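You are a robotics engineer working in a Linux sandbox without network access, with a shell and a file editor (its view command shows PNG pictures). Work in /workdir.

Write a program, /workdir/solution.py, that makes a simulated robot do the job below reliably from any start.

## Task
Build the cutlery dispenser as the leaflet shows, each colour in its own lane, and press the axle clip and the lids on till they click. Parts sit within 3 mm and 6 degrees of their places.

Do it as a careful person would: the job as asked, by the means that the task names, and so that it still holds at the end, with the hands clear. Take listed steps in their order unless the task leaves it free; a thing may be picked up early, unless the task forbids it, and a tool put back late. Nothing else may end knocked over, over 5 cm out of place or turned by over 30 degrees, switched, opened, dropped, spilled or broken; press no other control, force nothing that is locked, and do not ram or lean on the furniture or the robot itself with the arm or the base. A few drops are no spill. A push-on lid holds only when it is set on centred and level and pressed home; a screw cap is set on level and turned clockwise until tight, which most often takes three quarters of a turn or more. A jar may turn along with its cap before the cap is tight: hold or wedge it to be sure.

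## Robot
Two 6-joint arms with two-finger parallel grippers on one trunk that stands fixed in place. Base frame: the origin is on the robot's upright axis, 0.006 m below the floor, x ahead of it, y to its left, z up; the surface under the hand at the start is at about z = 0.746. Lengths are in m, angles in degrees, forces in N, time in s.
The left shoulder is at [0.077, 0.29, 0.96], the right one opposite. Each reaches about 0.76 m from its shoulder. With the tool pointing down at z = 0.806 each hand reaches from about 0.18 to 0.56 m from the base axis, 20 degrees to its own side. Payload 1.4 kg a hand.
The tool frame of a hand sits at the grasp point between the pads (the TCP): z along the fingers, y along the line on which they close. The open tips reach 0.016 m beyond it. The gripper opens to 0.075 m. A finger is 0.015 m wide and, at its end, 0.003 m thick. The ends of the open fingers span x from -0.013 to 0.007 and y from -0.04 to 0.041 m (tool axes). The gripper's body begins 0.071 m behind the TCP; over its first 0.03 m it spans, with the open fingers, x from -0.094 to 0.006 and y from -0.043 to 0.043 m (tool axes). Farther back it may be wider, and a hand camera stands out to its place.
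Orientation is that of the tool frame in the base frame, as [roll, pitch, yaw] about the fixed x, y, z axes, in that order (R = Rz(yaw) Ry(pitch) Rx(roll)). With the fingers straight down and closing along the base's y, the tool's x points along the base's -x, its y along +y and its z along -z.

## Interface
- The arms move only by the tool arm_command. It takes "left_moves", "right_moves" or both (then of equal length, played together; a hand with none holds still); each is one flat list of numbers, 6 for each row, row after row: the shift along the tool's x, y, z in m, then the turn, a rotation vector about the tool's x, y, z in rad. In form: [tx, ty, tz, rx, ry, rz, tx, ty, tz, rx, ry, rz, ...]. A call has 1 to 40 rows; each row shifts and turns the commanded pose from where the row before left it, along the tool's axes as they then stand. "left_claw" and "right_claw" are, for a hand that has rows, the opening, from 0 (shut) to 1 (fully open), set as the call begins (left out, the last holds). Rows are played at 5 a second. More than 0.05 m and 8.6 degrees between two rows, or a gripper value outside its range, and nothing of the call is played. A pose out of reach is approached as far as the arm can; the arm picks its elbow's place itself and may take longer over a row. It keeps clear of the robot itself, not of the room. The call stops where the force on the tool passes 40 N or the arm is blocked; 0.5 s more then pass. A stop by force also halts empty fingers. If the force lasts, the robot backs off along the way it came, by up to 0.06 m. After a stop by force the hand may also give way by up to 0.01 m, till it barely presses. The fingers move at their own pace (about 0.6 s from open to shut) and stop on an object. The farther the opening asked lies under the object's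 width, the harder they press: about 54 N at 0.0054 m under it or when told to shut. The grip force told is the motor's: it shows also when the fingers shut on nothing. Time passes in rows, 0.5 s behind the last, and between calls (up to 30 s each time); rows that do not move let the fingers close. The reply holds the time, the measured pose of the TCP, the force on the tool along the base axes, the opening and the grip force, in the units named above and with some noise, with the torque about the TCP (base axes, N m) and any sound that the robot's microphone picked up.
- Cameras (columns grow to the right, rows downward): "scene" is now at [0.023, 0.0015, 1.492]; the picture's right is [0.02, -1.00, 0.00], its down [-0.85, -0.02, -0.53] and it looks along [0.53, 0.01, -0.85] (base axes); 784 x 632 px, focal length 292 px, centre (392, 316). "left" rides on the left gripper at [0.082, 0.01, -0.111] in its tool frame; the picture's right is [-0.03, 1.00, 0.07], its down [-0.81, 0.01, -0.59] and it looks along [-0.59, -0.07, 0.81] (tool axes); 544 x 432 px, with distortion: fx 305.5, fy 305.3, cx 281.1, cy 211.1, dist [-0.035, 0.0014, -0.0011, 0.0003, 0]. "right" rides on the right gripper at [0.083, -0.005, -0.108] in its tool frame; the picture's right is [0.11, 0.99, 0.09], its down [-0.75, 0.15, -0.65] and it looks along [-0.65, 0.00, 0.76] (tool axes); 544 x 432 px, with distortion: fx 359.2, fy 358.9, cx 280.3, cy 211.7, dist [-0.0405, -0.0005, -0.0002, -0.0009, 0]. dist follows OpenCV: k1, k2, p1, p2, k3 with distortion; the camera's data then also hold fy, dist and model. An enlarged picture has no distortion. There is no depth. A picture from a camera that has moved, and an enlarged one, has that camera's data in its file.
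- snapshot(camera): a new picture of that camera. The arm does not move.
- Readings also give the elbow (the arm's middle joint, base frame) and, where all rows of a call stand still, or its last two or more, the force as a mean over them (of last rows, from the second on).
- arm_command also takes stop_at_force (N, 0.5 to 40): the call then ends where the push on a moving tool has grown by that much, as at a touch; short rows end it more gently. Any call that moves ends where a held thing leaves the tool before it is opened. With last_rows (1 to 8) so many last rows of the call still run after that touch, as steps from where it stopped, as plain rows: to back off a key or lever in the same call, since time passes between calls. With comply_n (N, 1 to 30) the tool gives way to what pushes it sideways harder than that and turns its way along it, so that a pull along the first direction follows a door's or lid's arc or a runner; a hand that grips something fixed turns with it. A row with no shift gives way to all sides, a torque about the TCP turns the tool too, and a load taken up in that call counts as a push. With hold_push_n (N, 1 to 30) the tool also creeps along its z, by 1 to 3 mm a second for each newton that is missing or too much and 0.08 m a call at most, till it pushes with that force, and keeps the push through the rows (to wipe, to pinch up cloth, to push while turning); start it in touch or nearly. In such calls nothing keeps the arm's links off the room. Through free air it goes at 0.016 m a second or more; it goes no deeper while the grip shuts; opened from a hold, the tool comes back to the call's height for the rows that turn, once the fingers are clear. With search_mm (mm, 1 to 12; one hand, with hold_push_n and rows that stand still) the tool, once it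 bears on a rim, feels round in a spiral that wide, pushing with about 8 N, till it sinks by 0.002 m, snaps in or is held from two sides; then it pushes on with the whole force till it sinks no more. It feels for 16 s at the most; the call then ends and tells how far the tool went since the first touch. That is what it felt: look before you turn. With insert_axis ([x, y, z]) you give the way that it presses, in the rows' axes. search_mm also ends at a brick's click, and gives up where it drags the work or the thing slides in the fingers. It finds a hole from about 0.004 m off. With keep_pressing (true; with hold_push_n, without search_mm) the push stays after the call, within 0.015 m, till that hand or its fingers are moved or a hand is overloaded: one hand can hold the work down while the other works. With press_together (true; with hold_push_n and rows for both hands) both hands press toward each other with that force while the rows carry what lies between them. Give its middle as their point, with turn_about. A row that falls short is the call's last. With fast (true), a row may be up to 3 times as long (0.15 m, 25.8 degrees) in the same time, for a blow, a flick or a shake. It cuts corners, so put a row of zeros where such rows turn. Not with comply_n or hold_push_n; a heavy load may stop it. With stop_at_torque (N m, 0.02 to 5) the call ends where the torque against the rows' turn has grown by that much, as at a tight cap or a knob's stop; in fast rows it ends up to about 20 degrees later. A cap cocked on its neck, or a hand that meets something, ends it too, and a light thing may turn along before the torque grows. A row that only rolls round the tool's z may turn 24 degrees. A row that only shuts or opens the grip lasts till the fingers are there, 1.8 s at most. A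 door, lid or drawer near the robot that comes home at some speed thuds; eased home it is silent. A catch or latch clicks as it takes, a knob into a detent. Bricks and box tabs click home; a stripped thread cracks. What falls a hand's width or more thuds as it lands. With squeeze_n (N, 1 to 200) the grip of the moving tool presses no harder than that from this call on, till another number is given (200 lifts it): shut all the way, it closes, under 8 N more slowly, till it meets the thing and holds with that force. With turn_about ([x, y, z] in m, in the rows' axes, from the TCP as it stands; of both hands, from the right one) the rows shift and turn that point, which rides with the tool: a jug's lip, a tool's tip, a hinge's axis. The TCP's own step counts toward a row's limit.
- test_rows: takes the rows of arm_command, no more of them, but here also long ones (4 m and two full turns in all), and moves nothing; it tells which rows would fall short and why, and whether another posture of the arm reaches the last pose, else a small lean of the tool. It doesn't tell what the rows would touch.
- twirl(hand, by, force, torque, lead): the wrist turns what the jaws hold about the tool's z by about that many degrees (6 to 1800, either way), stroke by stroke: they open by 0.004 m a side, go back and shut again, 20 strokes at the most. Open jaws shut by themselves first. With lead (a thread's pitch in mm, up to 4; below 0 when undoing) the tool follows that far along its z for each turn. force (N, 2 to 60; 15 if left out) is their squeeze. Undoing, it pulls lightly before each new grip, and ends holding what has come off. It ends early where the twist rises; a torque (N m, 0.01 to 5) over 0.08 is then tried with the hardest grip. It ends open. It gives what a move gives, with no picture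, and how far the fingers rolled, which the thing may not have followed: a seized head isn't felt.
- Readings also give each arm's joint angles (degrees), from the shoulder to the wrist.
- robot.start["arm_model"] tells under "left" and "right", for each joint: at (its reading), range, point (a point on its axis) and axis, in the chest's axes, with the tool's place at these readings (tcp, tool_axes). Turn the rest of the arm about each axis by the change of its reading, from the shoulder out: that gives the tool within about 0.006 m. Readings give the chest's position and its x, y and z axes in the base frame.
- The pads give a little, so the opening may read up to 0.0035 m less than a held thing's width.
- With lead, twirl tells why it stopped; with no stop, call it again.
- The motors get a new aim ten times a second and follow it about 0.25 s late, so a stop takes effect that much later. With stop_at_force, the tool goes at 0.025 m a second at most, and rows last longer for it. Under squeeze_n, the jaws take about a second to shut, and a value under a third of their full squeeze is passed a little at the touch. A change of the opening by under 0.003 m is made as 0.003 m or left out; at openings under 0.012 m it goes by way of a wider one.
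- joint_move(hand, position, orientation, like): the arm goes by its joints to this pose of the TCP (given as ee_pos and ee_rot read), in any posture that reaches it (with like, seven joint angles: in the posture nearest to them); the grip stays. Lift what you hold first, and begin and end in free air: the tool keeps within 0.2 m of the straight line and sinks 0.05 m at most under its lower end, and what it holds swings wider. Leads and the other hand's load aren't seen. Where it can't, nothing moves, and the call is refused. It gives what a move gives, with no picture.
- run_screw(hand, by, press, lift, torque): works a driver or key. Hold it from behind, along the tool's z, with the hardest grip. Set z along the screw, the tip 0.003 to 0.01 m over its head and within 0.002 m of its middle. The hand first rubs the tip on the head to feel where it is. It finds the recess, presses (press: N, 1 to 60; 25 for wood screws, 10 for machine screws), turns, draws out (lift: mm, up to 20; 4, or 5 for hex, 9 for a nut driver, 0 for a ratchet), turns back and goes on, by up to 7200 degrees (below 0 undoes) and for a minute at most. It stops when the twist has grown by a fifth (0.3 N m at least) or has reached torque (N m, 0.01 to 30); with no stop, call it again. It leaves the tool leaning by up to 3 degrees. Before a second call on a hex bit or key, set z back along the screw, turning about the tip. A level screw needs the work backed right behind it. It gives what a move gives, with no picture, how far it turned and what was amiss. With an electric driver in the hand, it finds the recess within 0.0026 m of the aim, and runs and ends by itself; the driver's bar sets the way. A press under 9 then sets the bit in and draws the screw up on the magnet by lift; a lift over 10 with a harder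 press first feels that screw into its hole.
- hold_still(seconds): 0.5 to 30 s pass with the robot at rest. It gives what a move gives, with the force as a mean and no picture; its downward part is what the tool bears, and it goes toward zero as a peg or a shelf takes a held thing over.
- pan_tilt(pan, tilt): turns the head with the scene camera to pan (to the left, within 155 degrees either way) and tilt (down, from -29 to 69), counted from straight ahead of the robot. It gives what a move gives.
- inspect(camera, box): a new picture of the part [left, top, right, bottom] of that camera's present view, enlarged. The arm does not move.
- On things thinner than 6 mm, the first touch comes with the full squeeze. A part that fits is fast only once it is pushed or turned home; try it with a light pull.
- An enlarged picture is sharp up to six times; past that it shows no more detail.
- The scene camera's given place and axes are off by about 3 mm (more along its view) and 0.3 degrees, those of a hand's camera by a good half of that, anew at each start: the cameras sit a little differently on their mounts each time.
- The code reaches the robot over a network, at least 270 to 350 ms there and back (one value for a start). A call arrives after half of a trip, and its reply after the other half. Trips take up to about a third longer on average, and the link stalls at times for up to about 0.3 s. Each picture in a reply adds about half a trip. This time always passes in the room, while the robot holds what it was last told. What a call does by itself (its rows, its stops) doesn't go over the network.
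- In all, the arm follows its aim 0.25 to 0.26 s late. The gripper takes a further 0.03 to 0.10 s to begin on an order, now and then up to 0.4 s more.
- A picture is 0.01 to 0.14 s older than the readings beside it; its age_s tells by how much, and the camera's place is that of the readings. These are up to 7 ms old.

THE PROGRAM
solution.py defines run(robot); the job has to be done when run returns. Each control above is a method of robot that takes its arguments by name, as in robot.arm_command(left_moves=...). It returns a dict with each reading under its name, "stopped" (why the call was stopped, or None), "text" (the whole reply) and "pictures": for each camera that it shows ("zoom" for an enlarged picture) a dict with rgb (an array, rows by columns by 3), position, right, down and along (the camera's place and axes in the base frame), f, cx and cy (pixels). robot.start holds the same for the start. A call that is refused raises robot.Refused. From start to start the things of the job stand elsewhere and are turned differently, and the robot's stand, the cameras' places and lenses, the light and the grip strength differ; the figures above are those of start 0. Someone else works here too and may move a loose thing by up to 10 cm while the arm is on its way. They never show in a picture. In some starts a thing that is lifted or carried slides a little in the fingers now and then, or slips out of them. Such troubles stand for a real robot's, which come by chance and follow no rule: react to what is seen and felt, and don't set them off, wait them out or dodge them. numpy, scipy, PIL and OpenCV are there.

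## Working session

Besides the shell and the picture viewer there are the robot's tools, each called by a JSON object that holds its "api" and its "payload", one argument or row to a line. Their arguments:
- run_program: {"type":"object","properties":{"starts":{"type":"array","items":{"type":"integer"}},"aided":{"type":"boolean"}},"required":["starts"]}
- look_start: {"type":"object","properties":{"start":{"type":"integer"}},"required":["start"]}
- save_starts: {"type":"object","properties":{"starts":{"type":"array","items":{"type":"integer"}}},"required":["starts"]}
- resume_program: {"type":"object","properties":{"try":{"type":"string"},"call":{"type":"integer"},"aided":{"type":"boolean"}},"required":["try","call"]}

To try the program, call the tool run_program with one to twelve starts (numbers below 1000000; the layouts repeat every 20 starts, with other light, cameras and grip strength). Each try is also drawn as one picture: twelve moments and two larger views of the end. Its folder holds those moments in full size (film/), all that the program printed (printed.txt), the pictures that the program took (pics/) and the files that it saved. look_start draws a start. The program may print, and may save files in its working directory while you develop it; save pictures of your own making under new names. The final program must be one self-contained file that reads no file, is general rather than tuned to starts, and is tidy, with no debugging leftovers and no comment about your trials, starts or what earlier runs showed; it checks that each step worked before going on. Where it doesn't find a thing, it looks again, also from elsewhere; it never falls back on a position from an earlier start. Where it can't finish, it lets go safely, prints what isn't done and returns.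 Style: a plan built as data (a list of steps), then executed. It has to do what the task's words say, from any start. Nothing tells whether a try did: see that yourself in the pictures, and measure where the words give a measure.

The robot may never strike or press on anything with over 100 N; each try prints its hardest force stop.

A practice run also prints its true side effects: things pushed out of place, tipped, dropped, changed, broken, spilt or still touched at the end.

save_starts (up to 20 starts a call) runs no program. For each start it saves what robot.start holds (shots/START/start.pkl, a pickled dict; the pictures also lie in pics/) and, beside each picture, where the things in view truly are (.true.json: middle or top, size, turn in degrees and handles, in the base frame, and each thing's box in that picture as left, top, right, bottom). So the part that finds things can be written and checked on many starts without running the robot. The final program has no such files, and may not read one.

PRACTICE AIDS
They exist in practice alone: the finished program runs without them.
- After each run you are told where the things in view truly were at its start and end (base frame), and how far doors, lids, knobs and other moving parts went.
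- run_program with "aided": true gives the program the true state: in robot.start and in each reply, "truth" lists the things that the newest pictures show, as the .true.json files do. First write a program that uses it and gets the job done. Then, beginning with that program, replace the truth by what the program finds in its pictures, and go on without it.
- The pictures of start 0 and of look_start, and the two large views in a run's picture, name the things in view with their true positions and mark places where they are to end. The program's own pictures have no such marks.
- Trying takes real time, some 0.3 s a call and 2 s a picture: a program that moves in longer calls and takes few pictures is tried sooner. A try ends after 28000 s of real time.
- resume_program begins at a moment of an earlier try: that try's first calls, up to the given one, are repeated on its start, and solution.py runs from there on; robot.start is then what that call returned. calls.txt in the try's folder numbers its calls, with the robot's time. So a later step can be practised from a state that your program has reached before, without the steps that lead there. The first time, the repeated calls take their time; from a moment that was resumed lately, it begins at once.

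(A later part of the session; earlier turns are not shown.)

View /workdir/runs/040_start116/film.png

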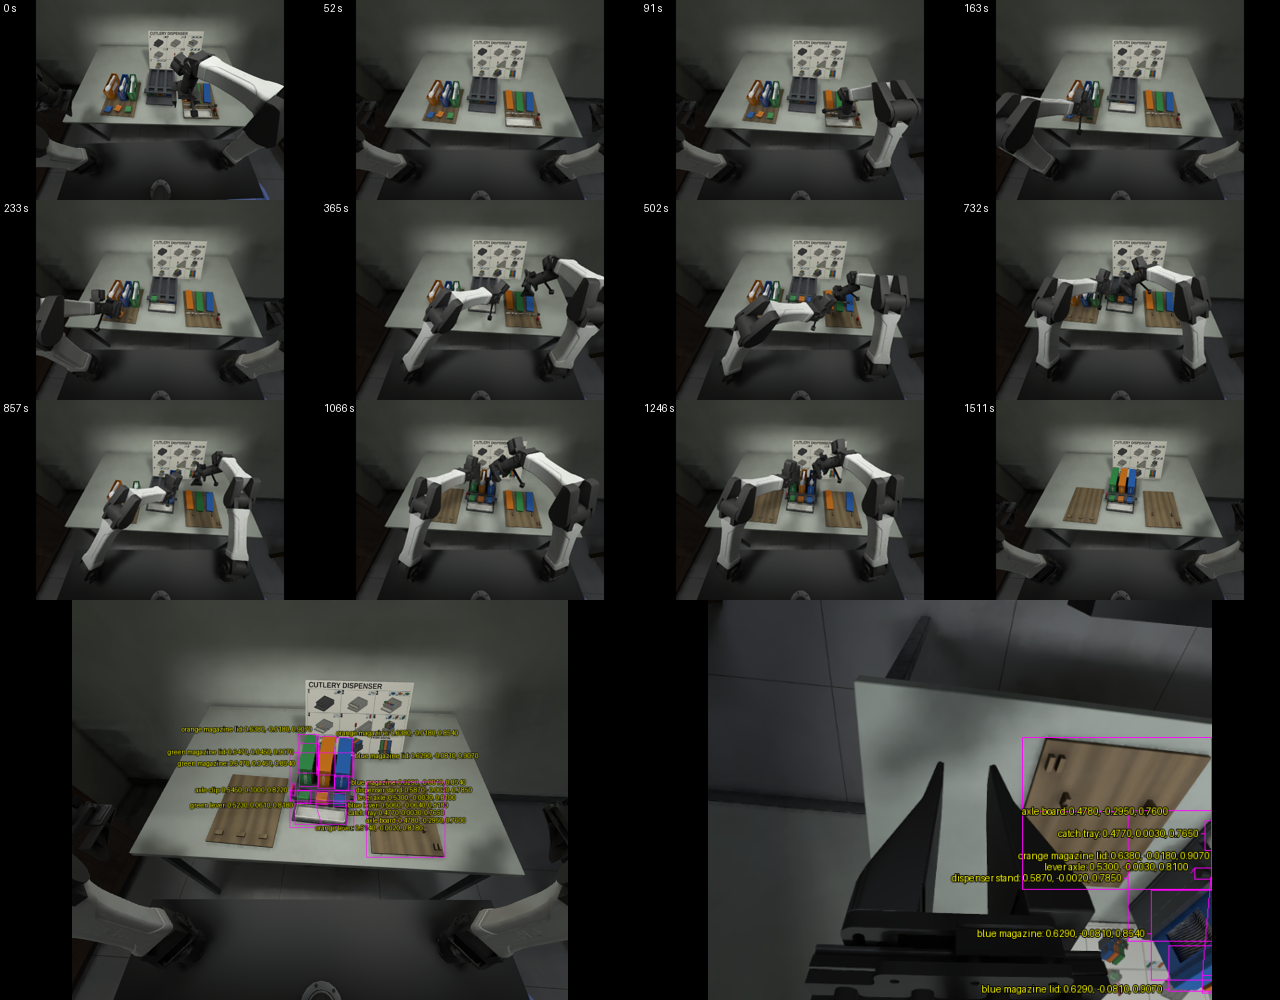

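```bash
cd /workdir && grep -h 'out of reach' runs/040*/log.txt | cut -c1-420; ./lg 040_start107 170 200 'fit|match' | tail -40
```

```text
 926     TEXT ["left hand out of reach, approached as far as the arm can: row 1 (row 1: the arm can't take that pose from this posture; short by 0.0 m and 4.0 degrees)"] None
1119     TEXT ["left hand out of reach, approached as far as the arm can: row 1 (row 1: the arm can't take that pose from this posture; short by 0.0 m and 4.0 degrees)"] None
 777     TEXT ["left hand out of reach, approached as far as the arm can: row 1 (row 1: the arm can't take that pose from this posture; short by 0.0 m and 4.0 degrees)"] None
 170 mv l 2 T0 F [0 1 -4] [-139.6 154.3 -24.9 -0.1 -0.5 36.7]
 172 mv l 3 T0 F [0 0 -1] [-140 154.2 -5 0 -0.3 36.7]
 172 insert left green lever
 178 mv l 20 F [-6 3 -2] [-3.3 3.9 66.4 3.7 0.4 0.1]
 178 post_lookout left green lever 0.0000
 184 mv r 17 F [-4 0 -1] 
 184 watch [-6.9 0.5 44.4 4.1 17.9 -0.1] sd [2.1 1.2 3.8 0.9 2.3 1]
 189 mv l 10 F [0 -1 4] [-12 6.6 33.4 4.2 1.8 0.3]
 189 watch [-20.8 9.7 13.3 5.1 15.8 0.5] sd [0.8 3.9 1.9 0.9 2.7 1.1]
 189 SAY put in the green lever: the left arm is not where it was sent
 189 recover
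 191 fingers (0, 200) 0.0367 54.3
 193 mv l 5 T0 F [0 1 -3] [-35.5 5.7 46.8 5.4 15.9 0.7]
 193 put_in green lever
 193 fetch green lever
 193 insert left green lever
 196 mv l 6 F [3 -2 -2] [2.3 3 66.8 3.2 -0.5 0.5]
 196 post_lookout left green lever 0.0000
 198 mv r 2 F [0 -1 2] 
 198 watch [4.6 2.9 69.5 3.2 -2 0.4] sd [1.4 0.8 1.9 0.6 2.7 1]
```

```bash
cd /workdir && cat src/e_arm.py
```

```text
# ---------------------------------------------------------------- moving an arm

class Setback(Exception):
    """Something went wrong that another try may put right."""


class Arm:
    """Moves one arm through postures, allowing for the give and the friction of its joints."""

    STIFFNESS = np.array([80.0, 80, 80, 10, 10, 10])
    FRICTION = np.array([0.3, 0.05, 0.4, 0.5, 0.58, 0.58]) * DEG
    FRICTION_BY_LEVER = np.array([0, 2.9, 1.0, 4.0, 0, 0]) * DEG
    JERKINESS = np.array([0.13, 0.1, 0.25, 0.08, 0.08, 0.08]) * DEG
    MOST_BIAS = np.array([0, 2, 2, 3, 2, 0.5]) * DEG
    JOINT_SETS = np.array(list(itertools.product((0, 1), repeat=6)))
    EMPTY = 0.0, np.zeros(3)
    NO_THRUST = np.zeros(3), np.zeros(3)

    def __init__(self, robot, world, side):
        self.robot, self.world, self.side = robot, world, side
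        self.chain = world.chain[side]
        self.aim = self.angles.copy()
        self.extra_friction, self.bias = np.zeros(6), np.zeros(6)
        self.pressure = np.zeros(6)
        self.load = self.EMPTY
        self.heard_click = False

    def __str__(self):
        return f"{self.side} arm"

    @property
    def angles(self):
        return self.world.angles[self.side]

    @property
    def tool(self):
        return self.world.frame(self.side)

    @property
    def opening(self):
        return self.world.opening[self.side]

    def _read(self, reply):
        self.reply = reply
        for sound in re.findall(r"\b(click|snap|pop)\b", reply["text"]):
            self.heard_click = sound != "pop"
        for side in SIDES:
            self.world.read_arm(side, reply)

    def jump(self, frame):
        """Lets the robot find its own way to a frame of the readings."""
        turns = Rotation.from_matrix(frame[:3, :3]).as_euler("xyz", degrees=True)
        self._read(self.robot.joint_move(hand=self.side, position=frame[:3, 3].tolist(), orientation=turns.tolist()))
        self.aim = self.chain.solve(frame)

    def send(self, aims, opening=None, **options):
        rows = []
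        for aim in aims:
            distance, angle = gap(self.chain.tool(self.aim), self.chain.tool(aim))
            frames = self.chain.tool(np.linspace(self.aim, aim, 2 + int(max(distance / 0.045, angle / (7.5 * DEG)))))
            rows += [step_between(a, b) for a, b in zip(frames, frames[1:])]
            self.aim = aim
        if opening is not None:
            options[f"{self.side}_claw"] = float(np.clip(opening / FULL_OPENING, 0, 1))
        for first in range(0, len(rows), 40):
            moves = {f"{self.side}_moves": np.ravel(rows[first:first + 40]).tolist()}
            self._read(self.robot.arm_command(**moves, **options))
            stopped, fell_short = self.reply["stopped"], "out of reach" in self.reply["text"]
            if stopped or fell_short:
                self.stand_fast()
            if stopped or (fell_short and len(aims) > 1):
                raise Setback(f"the {self.side} arm was stopped: {stopped or 'out of reach'}")

    def stand_fast(self):
        """Makes the present posture the aim, from which further rows count."""
        self.aim, self.pressure = self.angles.copy(), np.zeros(6)
        with contextlib.suppress(self.robot.Refused):
            self.jump(self.chain.tool(self.angles))

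    def set_fingers(self, opening, squeeze=200):
        self.send([self.aim], opening, squeeze_n=squeeze)

    def give(self, angles, force, point):
        """How far the joints' aims must lead for the tool to exert a force at one of its points."""
        screws = self.chain.screws(angles)
        return screws.T @ np.r_[force, np.cross(carry(self.chain.tool(angles), point), force)] / self.STIFFNESS

    def _lead(self, angles):
        weight, centre = self.load
        return self.bias + self.give(angles, weight * UP, centre)

    def follow(self, postures, opening=None, thrust=None):
        """Goes through postures, one a row.

        In touch with something, a thrust (a force and a point of the tool) is given, and a joint that
        fell short tries harder. In free air there is none, and the arm learns from where its joints end up.
        """
        reached, sense = self.angles.copy(), np.zeros(6)
        far = np.abs(postures[-1] - reached).max() > 10 * DEG
        self.extra_friction *= 0.6 if far else 1
        band = self.FRICTION + self.FRICTION_BY_LEVER * np.abs(self.world.levers(self.side, postures[-1])) + self.extra_friction
        strain = self.aim - self.angles - self._lead(self.angles) - self.pressure
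        drag = np.clip(strain, -1.1 * band, 1.1 * band)
        insistence = 0 if thrust is None else 0.7 * DEG
        pressures = np.linspace(self.pressure, self.give(reached, *(thrust or self.NO_THRUST)), len(postures) + 1)[1:]
        aims = []
        for posture, self.pressure in zip(postures, pressures):
            moving = np.abs(posture - reached) > 0.05 * DEG
            sense = np.where(moving, np.sign(posture - reached), sense)
            drag = np.where(moving, sense * np.clip(sense * strain, band, band + insistence), drag)
            reached = np.where(moving, posture, reached)
            aims.append(reached + self._lead(reached) + drag + self.pressure)
        self.send(np.clip(aims + aims[-1:] * 2, *self.chain.limits.T), opening)
        if thrust is None:
            short = np.clip(reached - self.angles, -DEG, DEG) * np.abs(sense)
            self.bias = np.clip(self.bias + (0.4 if far else 0.3) * short, -self.MOST_BIAS, self.MOST_BIAS)
            self.extra_friction += (0.15 if far else 0.3) * short * sense
            self.extra_friction = np.clip(self.extra_friction, -0.3 * band, 0.6 * DEG)

    def travel(self, postures, opening=None, pace=0.04):
        """Goes by the joints from posture to posture, easing in and out of each."""
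        path = [self.angles]
        for posture in postures:
            distance, angle = gap(self.chain.tool(path[-1]), self.chain.tool(posture))
            shares = np.linspace(0, 1, 3 + int(1.3 * max(distance / pace, angle / (7 * DEG))))[1:, None]
            path += list(path[-1] + (posture - path[-1]) * (shares - 0.1 * np.sin(2 * math.pi * shares)))
        self.follow(path[1:], opening)

    def line(self, target, pace):
        """The postures on the straight way to a frame."""
        start = self.tool
        distance, angle = gap(start, target)
        shares = np.linspace(0, 1, 2 + int(max(distance, 0.15 * angle) / pace))[1:]
        postures = self.world.posture(self.side, np.array([nudged(start, step_between(start, target) * share)
                                                           for share in shares]))
        if self.chain.slack(postures).min() < -2:
            raise Setback(f"the {self.side} arm does not reach")
        return postures

    def glide(self, target, pace=0.008, thrust=None):
        self.follow(self.line(target, pace), thrust=thrust)

    def correction(self, target, points, weights):
        """How far some points of the tool are off, and the joint step that best puts it right.

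        A joint moves in jerks, so only those take part whose help is worth more than their jerk.
        """
        now, wanted = carry(self.tool, points), carry(target, points)
        screws = self.chain.screws(self.angles)
        rates = (screws[:3].T + np.cross(screws[3:].T, carry(self.chain.tool(self.angles), points)[:, None])) @ weights.T
        rates = np.vstack([np.vstack(rates.transpose(0, 2, 1)) / math.sqrt(len(points)), 0.015 * screws[3:]])
        miss = ((wanted - now) @ weights.T).ravel() / math.sqrt(len(points))
        errors = np.r_[miss, 0.015 * turn_vector(target @ inverse(self.tool))]
        sizes = np.linalg.norm(rates, axis=0)
        used = rates * self.JOINT_SETS[:, None]
        steps = np.linalg.solve(used.transpose(0, 2, 1) @ used + np.diag((0.05 * sizes) ** 2),
                                (errors @ used)[..., None])[..., 0]
        left = (((errors - steps @ rates.T) ** 2).sum(1) + ((0.05 * sizes * steps) ** 2).sum(1)
                + self.JOINT_SETS @ (self.JERKINESS * sizes) ** 2)
        return np.linalg.norm(miss), steps[1 + left[1:].argmin()]

    def nudge(self, step, thrust=None):
        self.follow([self.angles + step / 2, self.angles + step], thrust=thrust)

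    def settle(self, target, points, weights, tolerance):
        """Brings some points of the tool to where they are with the tool at the target."""
        misses = []
        for _ in range(6):
            miss, step = self.correction(target, points, weights)
            misses.append(miss)
            if miss < tolerance:
                break
            if miss > 0.02 or (len(misses) > 2 and min(misses[-3:]) > 0.006):
                raise Setback(f"the {self} is not where it was sent")
            self.nudge(step)

    def push(self, target, force, point, rows=3):
        """Holds the tool toward a frame and adds a force at one of its points."""
        self.follow(np.linspace(self.angles, self.line(target, 1.0)[-1], rows + 1)[1:], thrust=(force, point))
```

```bash
cd /workdir && E=1 W=200 ./lg 040_start118 745 782 'fit|match' | tail -32; echo; ./lg 040_start116 770 900 'fit|match' | tail -75 | cut -c1-110
```

```text
 749 mv r 17 err [0 -0.8 1.4 0.3 -0.2 0.1] F [-2 0 1] 
 749 watch [-0.1 4 57.3 4 -1.7 0.3] sd [0.5 0.8 0.5 0.3 0.3 0.3]
 753 mv l 6 err [0.1 -0.4 -0.6 -0.1 0.2 0] F [-1 0 -1] [0.2 2.4 23.7 3.6 -1.7 -0.3]
 753 watch [-0.8 1.7 24.2 3.8 -1.7 -0.5] sd [0.5 0.4 0.4 0.2 0.2 0.2]
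 757 mv l 2 err [0 -0.3 0.3 -1.2 -0.2 -0.2] F [2 -2 -3] [1 3.6 27.4 3.8 -2.1 0.1]
 758 mv l 2 err [0 -0.2 -0.1 0.4 0.1 0.2] F [4 -4 -3] [4.3 1.4 31.4 3.4 -3 0]
 758 settled 0.67
 758 watch [3.1 1.7 30.1 3.4 -2.6 0] sd [0.4 0.4 0.4 0.2 0.2 0.2]
 762 mv l 2 T0 err [0 0.2 0.1 -0.2 0 0.3] F [-2 2 -1] [4.1 1.3 28.6 3.4 -2.7 0]
 764 mv l 2 T0 err [0 0 0 0 0 0] F [-2 2 0] [4.2 1.3 21 3.6 -2.5 -0.1]
 765 mv l 2 T0 err [0 0 0 -0.3 -0.5 0.5] F [-3 4 -1] [2.5 -0.5 18.5 2.8 -2 0.2]
 767 mv l 2 T0 err [0.2 0 0 0.4 -0.1 -0.2] F [2 -2 -4] [-3.2 -2.7 20.6 1.3 -0.6 0.3]
 769 mv l 3 T0 err [0 0.3 0.3 -0.2 -0.2 0] F [0 -1 0] [-0.8 0.1 18 2.6 -2.8 0.4]
 769 slide_in left blue magazine 0.0000 [0 0 0]
 770 mv l 3 T0 err [0.2 -0.3 0.3 -0.5 0.1 0] F [-4 5 -1] [-1.3 0 10.8 0.4 0.3 -0.1]
 772 mv l 2 T0 err [0 0.1 -0.1 -0.2 0.1 -0.1] F [-4 4 0] [-0.9 -0.4 2.8 0.4 0.4 0]
 774 mv l 2 T0 err [0 0.2 0 -0.1 -0.1 -0.1] F [-2 3 0] [0.3 -0.3 0.5 0.4 0.2 0.1]
 774 centre left blue magazine
 774 watch [0.3 0.4 0.5 0.3 0.1 0.3] sd [0.5 0.4 0.4 0.2 0.2 0.1]
 774 let_go left stand
 777 TEXT ["left hand out of reach, approached as far as the arm can: row 1 (row 1: the arm can't take that pose from this posture; short by 0.0 m and 4.0 degrees)"] None
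 778 fingers (np.float64(0.05711169150920768),) 0.057 0.0
 778 check left blue magazine
 780 mv l 5 err [0 0 0.3 0.3 0.1 0] F [0 0 -3] 
 780 found blue magazine [0.1 0.6 0.4 0.3 0 0.3]
 780 SEATED blue magazine True [0.1 0.6 0.4 0.3 0 0.3] 
 780 CHECKPOINT put_in_orange magazine call 426
 780 put_in orange magazine
 780 fetch orange magazine
 780 take_stock

 796 watch [-2.2 -6 31 3 -1.2 -0.8] sd [0.5 1.8 0.5 0.5 0.3 0.5]
 799 mv l 2 F [0 0 1] [1.6 1.5 30.2 4.6 -2.1 -0.2]
 801 mv l 2 F [0 0 0] [4.2 0.6 33 4.2 -2.8 0]
 801 settled 0.99
 801 watch [4 0.8 33 4.4 -2.7 0] sd [0.4 1 0.4 0.4 0.2 0.4]
 805 mv l 2 T0 F [0 0 -1] [3.6 1.9 23.9 4.9 -2.3 0]
 806 mv l 2 T0 F [-1 0 2] [7 0.2 24.8 4.4 -3.1 0.2]
 808 mv l 2 T0 F [-3 5 3] [7.3 -0.8 24.7 4 -3.1 0.4]
 810 mv l 4 T0 F [6 -4 -2] [-3.2 -4.7 17.9 1.9 -3 0]
 812 mv l 2 T0 F [0 -1 0] [-2.6 -4 14.1 2.5 -2.9 -0.2]
 812 slide_in left blue magazine 0.0000 [0 0 0]
 814 mv l 3 T0 F [-6 4 -1] [-0.5 -4.6 7.3 0.1 0 -0.4]
 816 mv l 2 T0 F [-8 4 1] [0.1 -3.2 2.7 0.6 0 -0.3]
 817 mv l 2 T0 F [-6 4 1] [0.2 -2.6 2.7 0.9 0 -0.3]
 819 mv l 2 T1 F [-7 4 3] [1.3 0 1.6 1.2 -0.4 0.2]
 820 mv l 2 T0 F [-8 5 1] [1 -0.3 1.7 1.3 -0.3 0.1]
 822 mv l 2 T1 F [-8 6 2] [0.8 -0.6 1.5 1.3 -0.3 0.1]
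 824 mv l 2 T1 F [-8 6 2] [0.4 -0.8 1.4 1.4 -0.2 0]
 824 watch [-2.4 -6.4 2.3 1.5 -0.7 -0.7] sd [0.6 1.9 0.7 0.4 0.3 0.5]
 827 mv l 2 T2 F [-6 1 4] [-1.4 -4.2 2.5 2.2 -1 -0.5]
 829 mv l 3 T4 F [2 -5 -1] [-1.4 -3 2.9 0.3 -0.4 -0.7]
 831 mv l 2 T2 F [-6 1 4] [-1.1 -3.5 1.8 0.2 -0.5 -0.6]
 831 watch [-2.2 -5.6 2.6 0.2 -0.2 -1.2] sd [0.6 2 0.7 0.5 0.3 0.6]
 831 back_out left blue magazine
 835 mv l 9 T0 F [0 -1 -4] [2.3 4.4 36.1 0 -0.2 0.8]
 835 watch [0.2 3.9 34.2 0 0.4 0.9] sd [0.5 1.4 0.5 0.4 0.3 0.5]
 839 mv l 3 F [0 -1 0] [4.7 7.7 28.5 3.1 -2.2 0.5]
 839 watch [3.4 6 29.2 3 -2.2 0.5] sd [0.6 1 0.4 0.3 0.3 0.4]
 843 mv l 2 F [3 -4 -3] [2.8 0.8 29.5 2.1 -2.1 -0.2]
 843 settled 0.96
 843 watch [2.9 0.4 28.5 2 -2 -0.3] sd [0.5 1 0.4 0.3 0.2 0.3]
 846 mv l 2 T0 F [-3 3 0] [3.7 -0.5 23.4 2.1 -1.9 -0.2]
 848 mv l 2 T0 F [-2 1 1] [5.1 -1.1 23.7 1.9 -2.3 -0.2]
 850 mv l 2 T0 F [-3 4 2] [5.1 -1.8 23.3 1.6 -2.2 0]
 852 mv l 4 T0 F [5 -6 -2] [-3.4 -2.3 22.6 2.6 -3 0.2]
 854 mv l 3 T0 F [0 0 0] [-3.4 -4.2 14.6 2.8 -3.1 -0.2]
 854 slide_in left blue magazine 0.0000 [-1 -1 0]
 856 mv l 3 T0 F [-4 5 -1] [-2 -3.6 6.9 0.1 0 -0.3]
 857 mv l 2 T0 F [-7 4 -1] [-0.6 -4 1.3 0.3 0.1 -0.3]
 859 mv l 2 T0 F [-7 5 1] [-0.6 -3.5 1.2 0.4 0.1 -0.2]
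 859 centre left blue magazine
 859 watch [-2.5 -6.8 2.1 0.6 -0.4 -0.8] sd [0.6 2 0.7 0.5 0.3 0.5]
 862 mv l 2 T0 F [-6 5 -1] [-1.9 -5 2.1 1.3 -0.6 -0.9]
 862 slide_in left blue magazine 0
 864 mv l 2 T0 F [-8 5 1] [-0.2 -2.4 2.3 1.9 -0.9 -0.6]
 865 mv l 2 T1 F [2 -4 -2] [-1.4 -3.2 2.5 0 -0.3 -0.4]
 867 mv l 2 T2 F [-3 0 2] [-1.6 -2.9 1.7 0.2 -0.3 -0.5]
 867 watch [-2.3 -4.9 2.6 0.4 -0.3 -1] sd [0.6 2 0.7 0.5 0.3 0.6]
 870 mv l 2 T3 F [-6 0 4] [1.2 -2.6 2.1 0.7 -1 -0.4]
 872 mv l 2 T4 F [-6 -2 5] [0.9 -0.7 1.5 1.2 -1 -0.4]
 873 mv l 2 T2 F [-5 2 4] [0.7 -1.4 1.7 1.1 -1 -0.4]
 873 watch [-0.6 -5.2 1.5 0.5 -0.7 -0.8] sd [0.6 2 0.7 0.5 0.3 0.6]
 873 watch [-0.4 -4.4 1.5 0.5 -0.7 -1] sd [0.6 2 0.7 0.5 0.3 0.6]
 878 mv l 2 T0 F [6 -5 -4] [-0.5 -5.7 3.8 -0.5 -0.9 -0.6]
 878 slide_in left blue magazine 0
 880 mv l 2 T0 F [-2 0 3] [-0.1 -5.4 2.7 -0.2 -0.9 -0.7]
 882 mv l 2 T0 F [-4 2 3] [1.5 -4.2 2.8 0.2 -1.1 -0.6]
 883 mv l 2 T1 F [0 -3 4] [1.1 -2.9 2.1 0.4 -1.1 -0.6]
 885 mv l 2 T2 F [-1 -1 4] [0.9 -2.6 1.8 0.5 -1.1 -0.6]
 885 watch [0.3 -2 1 0.7 -0.9 -1.1] sd [0.5 0.5 0.3 0.2 0.3 0.3]
 889 mv l 2 T0 F [-4 3 2] [0.6 -3.4 1.8 0.1 -0.9 -0.8]
 891 mv l 2 T1 F [-2 2 3] [0.6 -2.9 1.5 0.2 -0.9 -0.8]
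 891 watch [0.4 -2.4 0.9 0.3 -0.6 -0.9] sd [0.5 0.4 0.3 0.2 0.3 0.2]
 891 let_go left stand
 895 mv l 3 T0 F [0 1 2] [0.7 -3 1.5 0.2 -0.7 -0.9]
 895 push l [0 0 0] F [-0.5, 1.0, 1.5] tip [571.5 -75.9 893.2] rot [0.1 -0.1 -0.1] [0.7 -3 1.5 0.2 -0.7 -0.9]
 896 fingers (np.float64(0.053869440824555595),) 0.0537 0.1
 896 check left blue magazine
 899 mv l 5 F [-1 0 -3] 
 899 found blue magazine [1.2 -2.6 1.7 0.2 -0.4 -0.8]
 899 SEATED blue magazine True [1.2 -2.6 1.7 0.2 -0.4 -0.8] 
 899 CHECKPOINT put_in_orange magazine call 503
 899 put_in orange magazine
 899 fetch orange magazine
 899 take_stock
```

```bash
cd /workdir && for d in runs/00* runs/01* runs/02* runs/030* runs/031* runs/032* runs/033*; do rm -rf $d/pics $d/film $d/*.pkl $d/views 2>/dev/null; done; du -sh runs; ls runs/040_start100 | sed -E 's/[0-9]+/N/g' | sort | uniq -c | head -30; cat src/a_geometry.py src/b_models.py
```

```text
23G	runs
      1 calls.txt
      1 ck_end.pkl
      1 ck_press_on_blue_lid.pkl
      1 ck_press_on_green_lid.pkl
      1 ck_press_on_orange_lid.pkl
      1 ck_put_in_blue_lever.pkl
      1 ck_put_in_blue_magazine.pkl
      1 ck_put_in_green_lever.pkl
      1 ck_put_in_green_magazine.pkl
      1 ck_put_in_orange_lever.pkl
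      1 ck_put_in_orange_magazine.pkl
      1 ck_put_in_tray.pkl
      1 ck_snap_on_clip.pkl
      1 ck_thread_axle.pkl
      1 film
      1 film.png
      1 log.txt
      1 moves.pkl
      1 pics
      1 printed.txt
      1 solution.py
      1 v
"""Builds the cutlery dispenser: tray, levers, axle, clip, magazines, lids.

The arms' readings are off by degrees, so every move is steered by sight: the edges of solid
models of the parts are matched with the pictures, and one Kalman filter turns the matches into
the parts' poses, the kit's size and the errors of the arms and cameras.
"""
import contextlib
import functools
import itertools
import math
import re
from dataclasses import dataclass

import cv2
import numpy as np
from scipy.spatial import ConvexHull
from scipy.spatial.transform import Rotation

cv2.setNumThreads(1)

MM = 0.001
DEG = math.pi / 180
UP = np.array([0.0, 0.0, 1.0])


# ---------------------------------------------------------------- poses

def unit(v):
    v = np.asarray(v, float)
    return v / np.maximum(np.linalg.norm(v, axis=-1, keepdims=True), 1e-12)


def turn(vector):
    return cv2.Rodrigues(np.asarray(vector, float))[0]


def turn_vector(matrix):
    return Rotation.from_matrix(matrix[:3, :3]).as_rotvec()


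def pose(rotation=None, position=(0, 0, 0)):
    frame = np.eye(4)
    frame[:3, 3] = position
    if rotation is not None:
        frame[:3, :3] = rotation
    return frame


def shift(x=0.0, y=0.0, z=0.0):
    return pose(None, (x, y, z))


def spin(x=0.0, y=0.0, z=0.0):
    """A turn by a rotation vector that is given in degrees."""
    return pose(turn(np.array([x, y, z]) * DEG))


def inverse(frame):
    return pose(frame[:3, :3].T, -frame[:3, :3].T @ frame[:3, 3])


def carry(frame, points):
    return np.asarray(points, float) @ frame[:3, :3].T + frame[:3, 3]


def from_axes(axes, position):
    u, _, v = np.linalg.svd(np.array(axes, float).T)
    return pose(u @ v, position)


def nudged(frame, step):
    """The frame after a shift and a turn along its own axes."""
    return frame @ pose(turn(step[3:]), step[:3])


def step_between(a, b):
    local = inverse(a) @ b
    return np.r_[local[:3, 3], turn_vector(local)]


def gap(a, b):
    """Distance and angle between two frames."""
    step = step_between(a, b)
    return np.linalg.norm(step[:3]), np.linalg.norm(step[3:])


def twists(frame):
    """Columns: the motion in the base frame for each small step along the frame's axes."""
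    rotation = frame[:3, :3]
    matrix = np.zeros((6, 6))
    matrix[:3, :3] = matrix[3:, 3:] = rotation
    matrix[:3, 3:] = np.cross(frame[:3, 3], rotation.T).T
    return matrix


def heading(frame):
    return math.degrees(math.atan2(frame[1, 0], frame[0, 0]))


# ---------------------------------------------------------------- solid models

def box(x, y, z):
    return np.array(list(itertools.product(x, y, z)), float)


def prism(profile, y):
    """A profile in x and z, drawn out along y."""
    return np.array([(px, py, pz) for px, pz in profile for py in y], float)


def ring(radius, y, x=0.0, z=0.0):
    angles = np.arange(12) * 30 * DEG
    return prism(zip(x + radius * np.cos(angles), z + radius * np.sin(angles)), [y])


def rod(*stations):
    return np.vstack([ring(radius, y) for y, radius in stations])


def rectangle(x, y, z):
    """The corners, in order, of a flat box."""
    return box(x, y, z)[[0, 1, 3, 2]]


def level(half_x, half_y, z):
    return rectangle((-half_x, half_x), (-half_y, half_y), [z])


def rounded(half_x, half_y, cut, z):
    side = [(half_x, cut - half_y), (half_x, half_y - cut), (half_x - cut, half_y), (cut - half_x, half_y)]
    return np.array([(sign * x, sign * y, z) for sign in (1, -1) for x, y in side])


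class Solid:
    """A union of convex pieces, each given by its corners in millimetres."""

    def __init__(self, pieces):
        self.pieces = [np.asarray(piece, float) * MM for piece in pieces]
        self.faces = []
        for piece in self.pieces:
            planes = ConvexHull(piece).equations
            repeated = np.triu(planes[:, :3] @ planes[:, :3].T > 1 - 1e-7, 1).any(0)
            self.faces.append(planes[~repeated])
        self.planes = np.vstack(self.faces).astype(np.float32)
        self.firsts = np.cumsum([0] + [len(faces) for faces in self.faces[:-1]])
        corners = np.vstack(self.pieces)
        self.bounds = box(*zip(corners.min(0), corners.max(0)))
        self.middle = self.bounds.mean(0)
        self.radius = np.linalg.norm(corners - self.middle, axis=1).max()

    def distance(self, points):
        """A lower bound of each point's distance from the solid; negative inside it."""
        heights = self.planes[:, :3] @ points.T.astype(np.float32) + self.planes[:, 3:]
        return np.maximum.reduceat(heights, self.firsts).min(0)

    def hides(self, eye, points, margin):
        """For each point, whether the solid, grown by the margin, lies between it and the eye."""
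        rays = eye - points
        along = np.clip(((self.middle - points) * rays).sum(1) / (rays * rays).sum(1), 0, 1)
        near = np.linalg.norm(points + along[:, None] * rays - self.middle, axis=1) < self.radius + 2 * abs(margin)
        hidden = np.zeros(len(points), bool)
        if near.any():
            heights = self.planes[:, :3] @ points[near].T.astype(np.float32) + self.planes[:, 3:] - np.float32(margin)
            rates = self.planes[:, :3] @ rays[near].T.astype(np.float32)
            rates[rates == 0] = 1e-9
            crossing = -heights / rates
            enter = np.maximum.reduceat(np.where(rates < 0, crossing, 0), self.firsts)
            leave = np.minimum.reduceat(np.where(rates > 0, crossing, 1), self.firsts)
            hidden[near] = (np.maximum(enter, 0) < np.minimum(leave, 1)).any(0)
        return hidden


class Shape(Solid):
    """A solid with sample points along its edges and along closed lines drawn on it."""

    def __init__(self, pieces, lines=(), spacing=2.0):
        super().__init__(pieces)
        lines = [np.asarray(line, float) * MM for line in lines]
        self.corners = np.vstack(self.pieces + lines)
        self.spacing = spacing * MM
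        edges, first = [], 0
        for piece, faces in zip(self.pieces, self.faces):
            on_face = np.abs(piece @ faces[:, :3].T + faces[:, 3]) < 1e-7
            for a, b in itertools.combinations(range(len(piece)), 2):
                shared = np.flatnonzero(on_face[a] & on_face[b])
                if len(shared) == 2:
                    edges.append((first + a, first + b, faces[shared, :3]))
            first += len(piece)
        for line in lines:
            edges += [(first + i, first + (i + 1) % len(line), np.zeros((2, 3))) for i in range(len(line))]
            first += len(line)
        ends = np.array([edge[:2] for edge in edges])
        spans = self.corners[ends[:, 1]] - self.corners[ends[:, 0]]
        counts = np.maximum(1, np.linalg.norm(spans, axis=1) / self.spacing).astype(int)
        edge = np.repeat(np.arange(len(edges)), counts)
        share = np.concatenate([(np.arange(count) + 0.5) / count for count in counts])
        points = self.corners[ends[edge, 0]] + share[:, None] * spans[edge]
        tangents = unit(spans)[edge]
        normals = np.array([entry[2] for entry in edges])[edge]
        filled = self._filled_around(points, tangents, normals[:, 0])
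        drawn = ~normals.any((1, 2))
        keep = drawn | ((filled < 0.9) & (np.abs(filled - 0.5) > 0.03))
        normals[filled > 0.5] = 0
        self.edge, self.ends, self.share = edge[keep], ends[edge][keep], share[keep]
        self.points, self.tangents, self.normals = points[keep], tangents[keep], normals[keep]
        self.smooth = (self.normals[:, 0] * self.normals[:, 1]).sum(1) > 0.85
        lengths = np.linalg.norm(spans, axis=1)[self.edge]
        self.shaft = ((lengths > 0.1) & self.smooth) * 2 * np.hypot(self.points[:, 0], self.points[:, 2])
        self.emphasis = np.minimum(1, np.minimum(0.03 / lengths, (lengths / 0.004) ** 3))
        self.rank = np.arange(len(self.points)) * 0.618034 % 1
        self.probes = np.vstack([self.points[self.rank < spacing / 9], np.unique(np.vstack(self.pieces), axis=0)])

    def clearance(self, other, frames, enough):
        """How far another shape keeps off, up to enough, at each of these frames in this one's axes."""
        room = np.full(len(frames), enough)
        near = self.distance(frames[:, :3, :3] @ other.middle + frames[:, :3, 3]) < 1.1 * other.radius + enough
        if near.any():
            for solid, probes, moves in ((self, other.probes, frames[near]),
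                                         (other, self.probes, np.linalg.inv(frames[near]))):
                points = probes @ moves[:, :3, :3].transpose(0, 2, 1) + moves[:, None, :3, 3]
                distances = solid.distance(points.reshape(-1, 3)).reshape(len(moves), -1)
                room[near] = np.minimum(room[near], distances.min(1))
        return room

    def _filled_around(self, points, tangents, across):
        """The share of a small circle round each edge point that lies in the solid."""
        third = np.cross(tangents, across)
        angles = (np.arange(24) + 0.5) * 15 * DEG
        return np.mean([self.distance(points + 0.1 * MM * (math.cos(a) * across + math.sin(a) * third)) < 0
                        for a in angles], axis=0)


# ---------------------------------------------------------------- the kit
# Millimetres at the kit's nominal size. The stand's x runs to its back, from the lever slots' rear wall.

COLOURS = ("green", "orange", "blue")
LANES = (66.1, 0.0, -66.1)
FRONT, SIDE, DECK, TOP = -33.6, 105.0, 56.0, 77.7
BORE_X, BORE_Z = -9.55, 65.0
POCKET_FRONT, POCKET_BACK = 14.9, 192.5
TRAY_X, TRAY_Z = -65.7, 7.2
MAGAZINE_HEIGHT, LID_HEIGHT, LID_SKIRT, CLIP_HEIGHT, AXLE_LENGTH = 109.4, 15.1, 8.0, 42.0, 227.5


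def lane_label(lane):
    """The coloured frame on the stand's front that tells a lane's colour."""
    return rectangle([FRONT], (lane - 23.3, lane + 23.3), (30.7, 53.9))


def stand_shape():
    def between_lanes(half):
        borders = [-SIDE] + [lane + sign * half for lane in LANES[::-1] for sign in (-1, 1)] + [SIDE]
        return zip(borders[::2], borders[1::2])

    wide, walls, rim = (-SIDE, SIDE), (DECK, TOP), (TRAY_Z, 12.2)
    boss = [(0, DECK), (0, TOP), (-17.2, TOP), (FRONT, 64.7), (FRONT, DECK)]
    pieces = [box((FRONT, 198), wide, (0, DECK)), box((0, POCKET_FRONT), wide, walls),
              box((POCKET_BACK, 198), wide, walls), box((-25.4, 6.5), (SIDE, 124), (39.4, 55.1)),
              box((-101.5, FRONT), wide, (0, TRAY_Z)), box((-101.5, -97.8), wide, rim),
              box((-97.8, FRONT), (97, SIDE), rim), box((-97.8, FRONT), (-97, -SIDE), rim)]
    pieces += [box((POCKET_FRONT, POCKET_BACK), y, walls) for y in between_lanes(22.8)]
    pieces += [prism(boss, y) for y in between_lanes(20.6)]
    pieces += [box((FRONT, -18.9), (lane - 20.6, lane + 20.6), (DECK, 64.5)) for lane in LANES]
    return Shape(pieces, [lane_label(lane) for lane in LANES] + [ring(3.4, y, BORE_X, BORE_Z) for y in wide])


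def lever_shape():
    wide = (-20, 20)
    hub = prism(rounded(8.7, 8.7, 3.2, 0)[:, :2], wide)
    return Shape([hub, box((-37.3, -8), wide, (0.2, 6.6)), box((-42.5, -37.3), wide, (0.2, 25))], spacing=1)


def magazine_shape():
    body = np.vstack([level(85.4, 19.6, 0), level(87.7, 21.9, 3), level(87.7, 21.9, MAGAZINE_HEIGHT)])
    windows = [rectangle((-49.7, 49.7), [y], (31.5, 88.1)) for y in (-21.9, 21.9)]
    return Shape([body], [level(86, 20.2, MAGAZINE_HEIGHT)] + windows)


def clip_shape():
    thick = (-2.9, 2.9)
    prong = np.array([(2.5, 12.8), (10.55, 12.8), (9.1, 0), (3.8, 0), (2.5, 1.4)])
    flank = np.array([(10.55, 12.8), (10.9, 16), (10.9, CLIP_HEIGHT)])
    return Shape([prism(prong, thick), prism(prong * [-1, 1], thick), prism([*flank, *flank * [-1, 1]], thick)], spacing=1)


SHAPES = {
    "stand": stand_shape(),
    "lever": lever_shape(),
    "magazine": magazine_shape(),
    "lid": Shape([box((-90.7, 90.7), (-24.8, 24.8), (0, LID_HEIGHT))], spacing=1.5),
    "tray": Shape([np.vstack([rounded(27.9, 94.1, 3.3, 0), rounded(28.9, 95.1, 3.3, 22)])], spacing=1.5),
    "axle": Shape([rod((-16, 8.7), (0, 8.7)), rod((0, 3), (211, 3)), rod((211, 2), (220, 2)),
                   rod((220, 3), (223.5, 3), (AXLE_LENGTH, 1.2))], spacing=1),
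    "clip": clip_shape(),
}

# How high each kind's origin lies over the table as the kit is laid out.
LAID_OUT = {"stand": 0, "lever": 17.2, "magazine": 7.8, "lid": 8.0, "tray": 8.0, "axle": 24.8, "clip": 7.9}

# The ways in which each kind can lie by itself.
FACES = {
    "stand": [],
    "tray": [pose(), spin(y=90)],
    "lever": [spin(y=-13), spin(y=159), spin(x=90), spin(x=-90), spin(y=-90)],
    "axle": [spin(x=-1.5)],
    "clip": [pose(), spin(x=-90), spin(y=90)],
    "magazine": [pose(), spin(x=90), spin(y=90)],
    "lid": [pose(), spin(x=90)],
}

# The rests that stay on the boards when a part is taken.
RESTS = {
    "lever": Shape([box((-42, -24), (-17, 17), (-9, 0.2))]),
    "axle": Shape([box((-12, 12), (y - 6, y + 6), (-17, 5)) for y in (40, 182)]),
    "clip": Shape([box((-13, 13), (sign * 3.3, sign * 13), (0, 14)) for sign in (-1, 1)]),
}


@dataclass(frozen=True)
class Part:
    kind: str
    colour: str = "plain"

    def __str__(self):
        return f"{self.colour} {self.kind}" if self.colour in COLOURS else self.kind

    @property
    def shape(self):
        return SHAPES[self.kind]


STAND, TRAY, AXLE, CLIP = Part("stand"), Part("tray"), Part("axle"), Part("clip", "red")
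LEVERS, MAGAZINES, LIDS = ([Part(kind, colour) for colour in COLOURS] for kind in ("lever", "magazine", "lid"))
AXLE_HEAD = AXLE.shape.pieces[0].mean(0)
KIT = [STAND, *LIDS, *MAGAZINES, *LEVERS, TRAY, AXLE, CLIP]


# ---------------------------------------------------------------- the robot's body

SIDES = ("left", "right")
JOINTS = [0, 1, 3, 4, 5, 6]
FULL_OPENING = 0.075
FINGER_CORNER = np.array([5.6, 0, 16]) * MM
FINGER_SECTIONS = (  # z, x from and to, inner and outer face
    (16, -4, 5.6, 0, 2.8), (7.1, -13.6, 5.9, 0.1, 4.2), (-10.5, -28.7, 5.9, 0.8, 7.5), (-64.4, -78.4, 6.7, 4.5, 28.9))


def other(side):
    return SIDES[1 - SIDES.index(side)]


def inward(side):
    """The sign of a turn, or of a step along y, toward the other hand."""
    return -1 if side == "left" else 1


def finger_shape(sign):
    sections = [box((x0, x1), (sign * inner, sign * outer), [z]) for z, x0, x1, inner, outer in FINGER_SECTIONS]
    return Shape([np.vstack(pair) for pair in zip(sections, sections[1:])], spacing=1)


FINGERS = {sign: finger_shape(sign) for sign in (1, -1)}
PALM = Shape([box((-94, 8), (-52, 52), (-103, -62)), box((-76, -12), (-32, 32), (-200, -103)),
              prism([(-12, -108), (-12, -140), (85, -130), (85, -112)], (-8, 8))], spacing=6)
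RAIL = Solid([box((-94, 9), (-75, 75), (-100, -58))])
CAMERA_CASE = Shape([box((-14, 14), (-13, 13), (-24, 1))], spacing=6)
PEDESTAL = Shape([box((-100, 178), (-450, 450), (500, 856)), box((-100, 50), (-50, 50), (850, 1500))]
                 + [box((0, 122), (y - 55, y + 55), (850, 1010)) for y in (-300, 300)], spacing=12)
LIMBS = {  # by joint, from that joint's point in the home posture
    1: Shape([box((-40, 40), (-48, 48), (-40, 305))], spacing=9),
    2: Shape([box((-40, 280), (-42, 42), (20, 98))], spacing=9),
    3: Shape([box((-35, 100), (-36, 36), (-108, 35))], spacing=9),
}


def hand_at(position, yaw=0.0, tilt=0.0):
    """A tool frame with the fingers down, tilted outward and then turned about the upright."""
    return shift(*position) @ spin(z=yaw) @ spin(y=180 - tilt)


class Chain:
    """An arm's geometry: a swivel, three parallel hinges, a side hinge and a roll."""

    HOME = np.radians([0, 0, 90, 90, 90, 0])
    STRAIGHT_ELBOW = 20 * DEG

    def __init__(self, model, chest):
        self.limits = np.radians(model["range"])[JOINTS]
        self.limits[2, 0] = self.STRAIGHT_ELBOW
        self.axes = unit(np.array(model["axis"])[JOINTS])
        self.points = np.array(model["point"])[JOINTS] + chest
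        homing = self.links(2 * self.HOME - np.radians(model["at"])[JOINTS])
        self.axes, self.points = self._hinges(homing)
        self.home_tool = homing[-1] @ from_axes(model["tool_axes"], np.add(model["tcp"], chest))

    def _hinges(self, links):
        return (np.einsum("nij,nj->ni", links[:, :3, :3], self.axes),
                np.einsum("nij,nj->ni", links[:, :3, :3], self.points) + links[:, :3, 3])

    def links(self, angles):
        """How each link has moved from the home posture, for one posture or many."""
        vectors = (angles - self.HOME)[..., None] * self.axes
        moves = np.tile(np.eye(4), vectors.shape[:-1] + (1, 1))
        moves[..., :3, :3] = Rotation.from_rotvec(vectors.reshape(-1, 3)).as_matrix().reshape(vectors.shape + (3,))
        moves[..., :3, 3] = self.points - np.einsum("...nij,nj->...ni", moves[..., :3, :3], self.points)
        for joint in range(1, 6):
            moves[..., joint, :, :] = moves[..., joint - 1, :, :] @ moves[..., joint, :, :]
        return moves

    def tool(self, angles):
        return self.links(angles)[..., -1, :, :] @ self.home_tool

    def screws(self, angles):
        """Columns: the tool's motion in the base frame for each joint."""
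        axes, points = self._hinges(self.links(angles))
        return np.vstack([np.cross(points, axes).T, axes.T])

    def solve(self, frames):
        """The posture for one tool frame or many; not a number where it is too far."""
        def lean(vector):
            return math.atan2(vector[0], vector[2])

        swivel, shoulder, elbow, wrist, knuckle, _ = self.points
        upper, fore, drop = elbow - shoulder, wrist - elbow, wrist[2] - knuckle[2]
        moves = frames @ inverse(self.home_tool)
        centre = moves[..., :3, :3] @ (wrist - drop * UP) + moves[..., :3, 3] - swivel
        bearing = np.arctan2(centre[..., 1], centre[..., 0])
        rest = Rotation.from_rotvec(-bearing[..., None] * UP).as_matrix() @ moves[..., :3, :3]
        pitch = np.arctan2(rest[..., 0, 2], rest[..., 2, 2])
        out = np.hypot(centre[..., 0], centre[..., 1]) + drop * np.sin(pitch) - (shoulder - swivel)[0]
        high = centre[..., 2] + drop * np.cos(pitch) - (shoulder - swivel)[2]
        a, b = np.linalg.norm(upper), np.linalg.norm(fore)
        cosine = (out ** 2 + high ** 2 - a * a - b * b) / (2 * a * b)
        bend = np.arccos(np.where(np.abs(cosine) < 1, cosine, np.nan))
        lift = np.arctan2(out, high) - np.arctan2(b * np.sin(bend), a + b * cosine) - lean(upper)
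        bend = bend + lean(upper) - lean(fore)
        turns = np.stack([bearing, lift, bend, pitch - lift - bend, -np.arcsin(np.clip(rest[..., 1, 2], -1, 1)),
                          np.arctan2(rest[..., 1, 0], rest[..., 1, 1])], axis=-1)
        return self.HOME + turns * np.sign(self.axes.sum(1))

    def slack(self, angles):
        """How many degrees each posture keeps from the joints' limits."""
        room = np.minimum(angles - self.limits[:, 0], self.limits[:, 1] - angles).min(-1) / DEG
        return np.nan_to_num(room, nan=-90.0)
```

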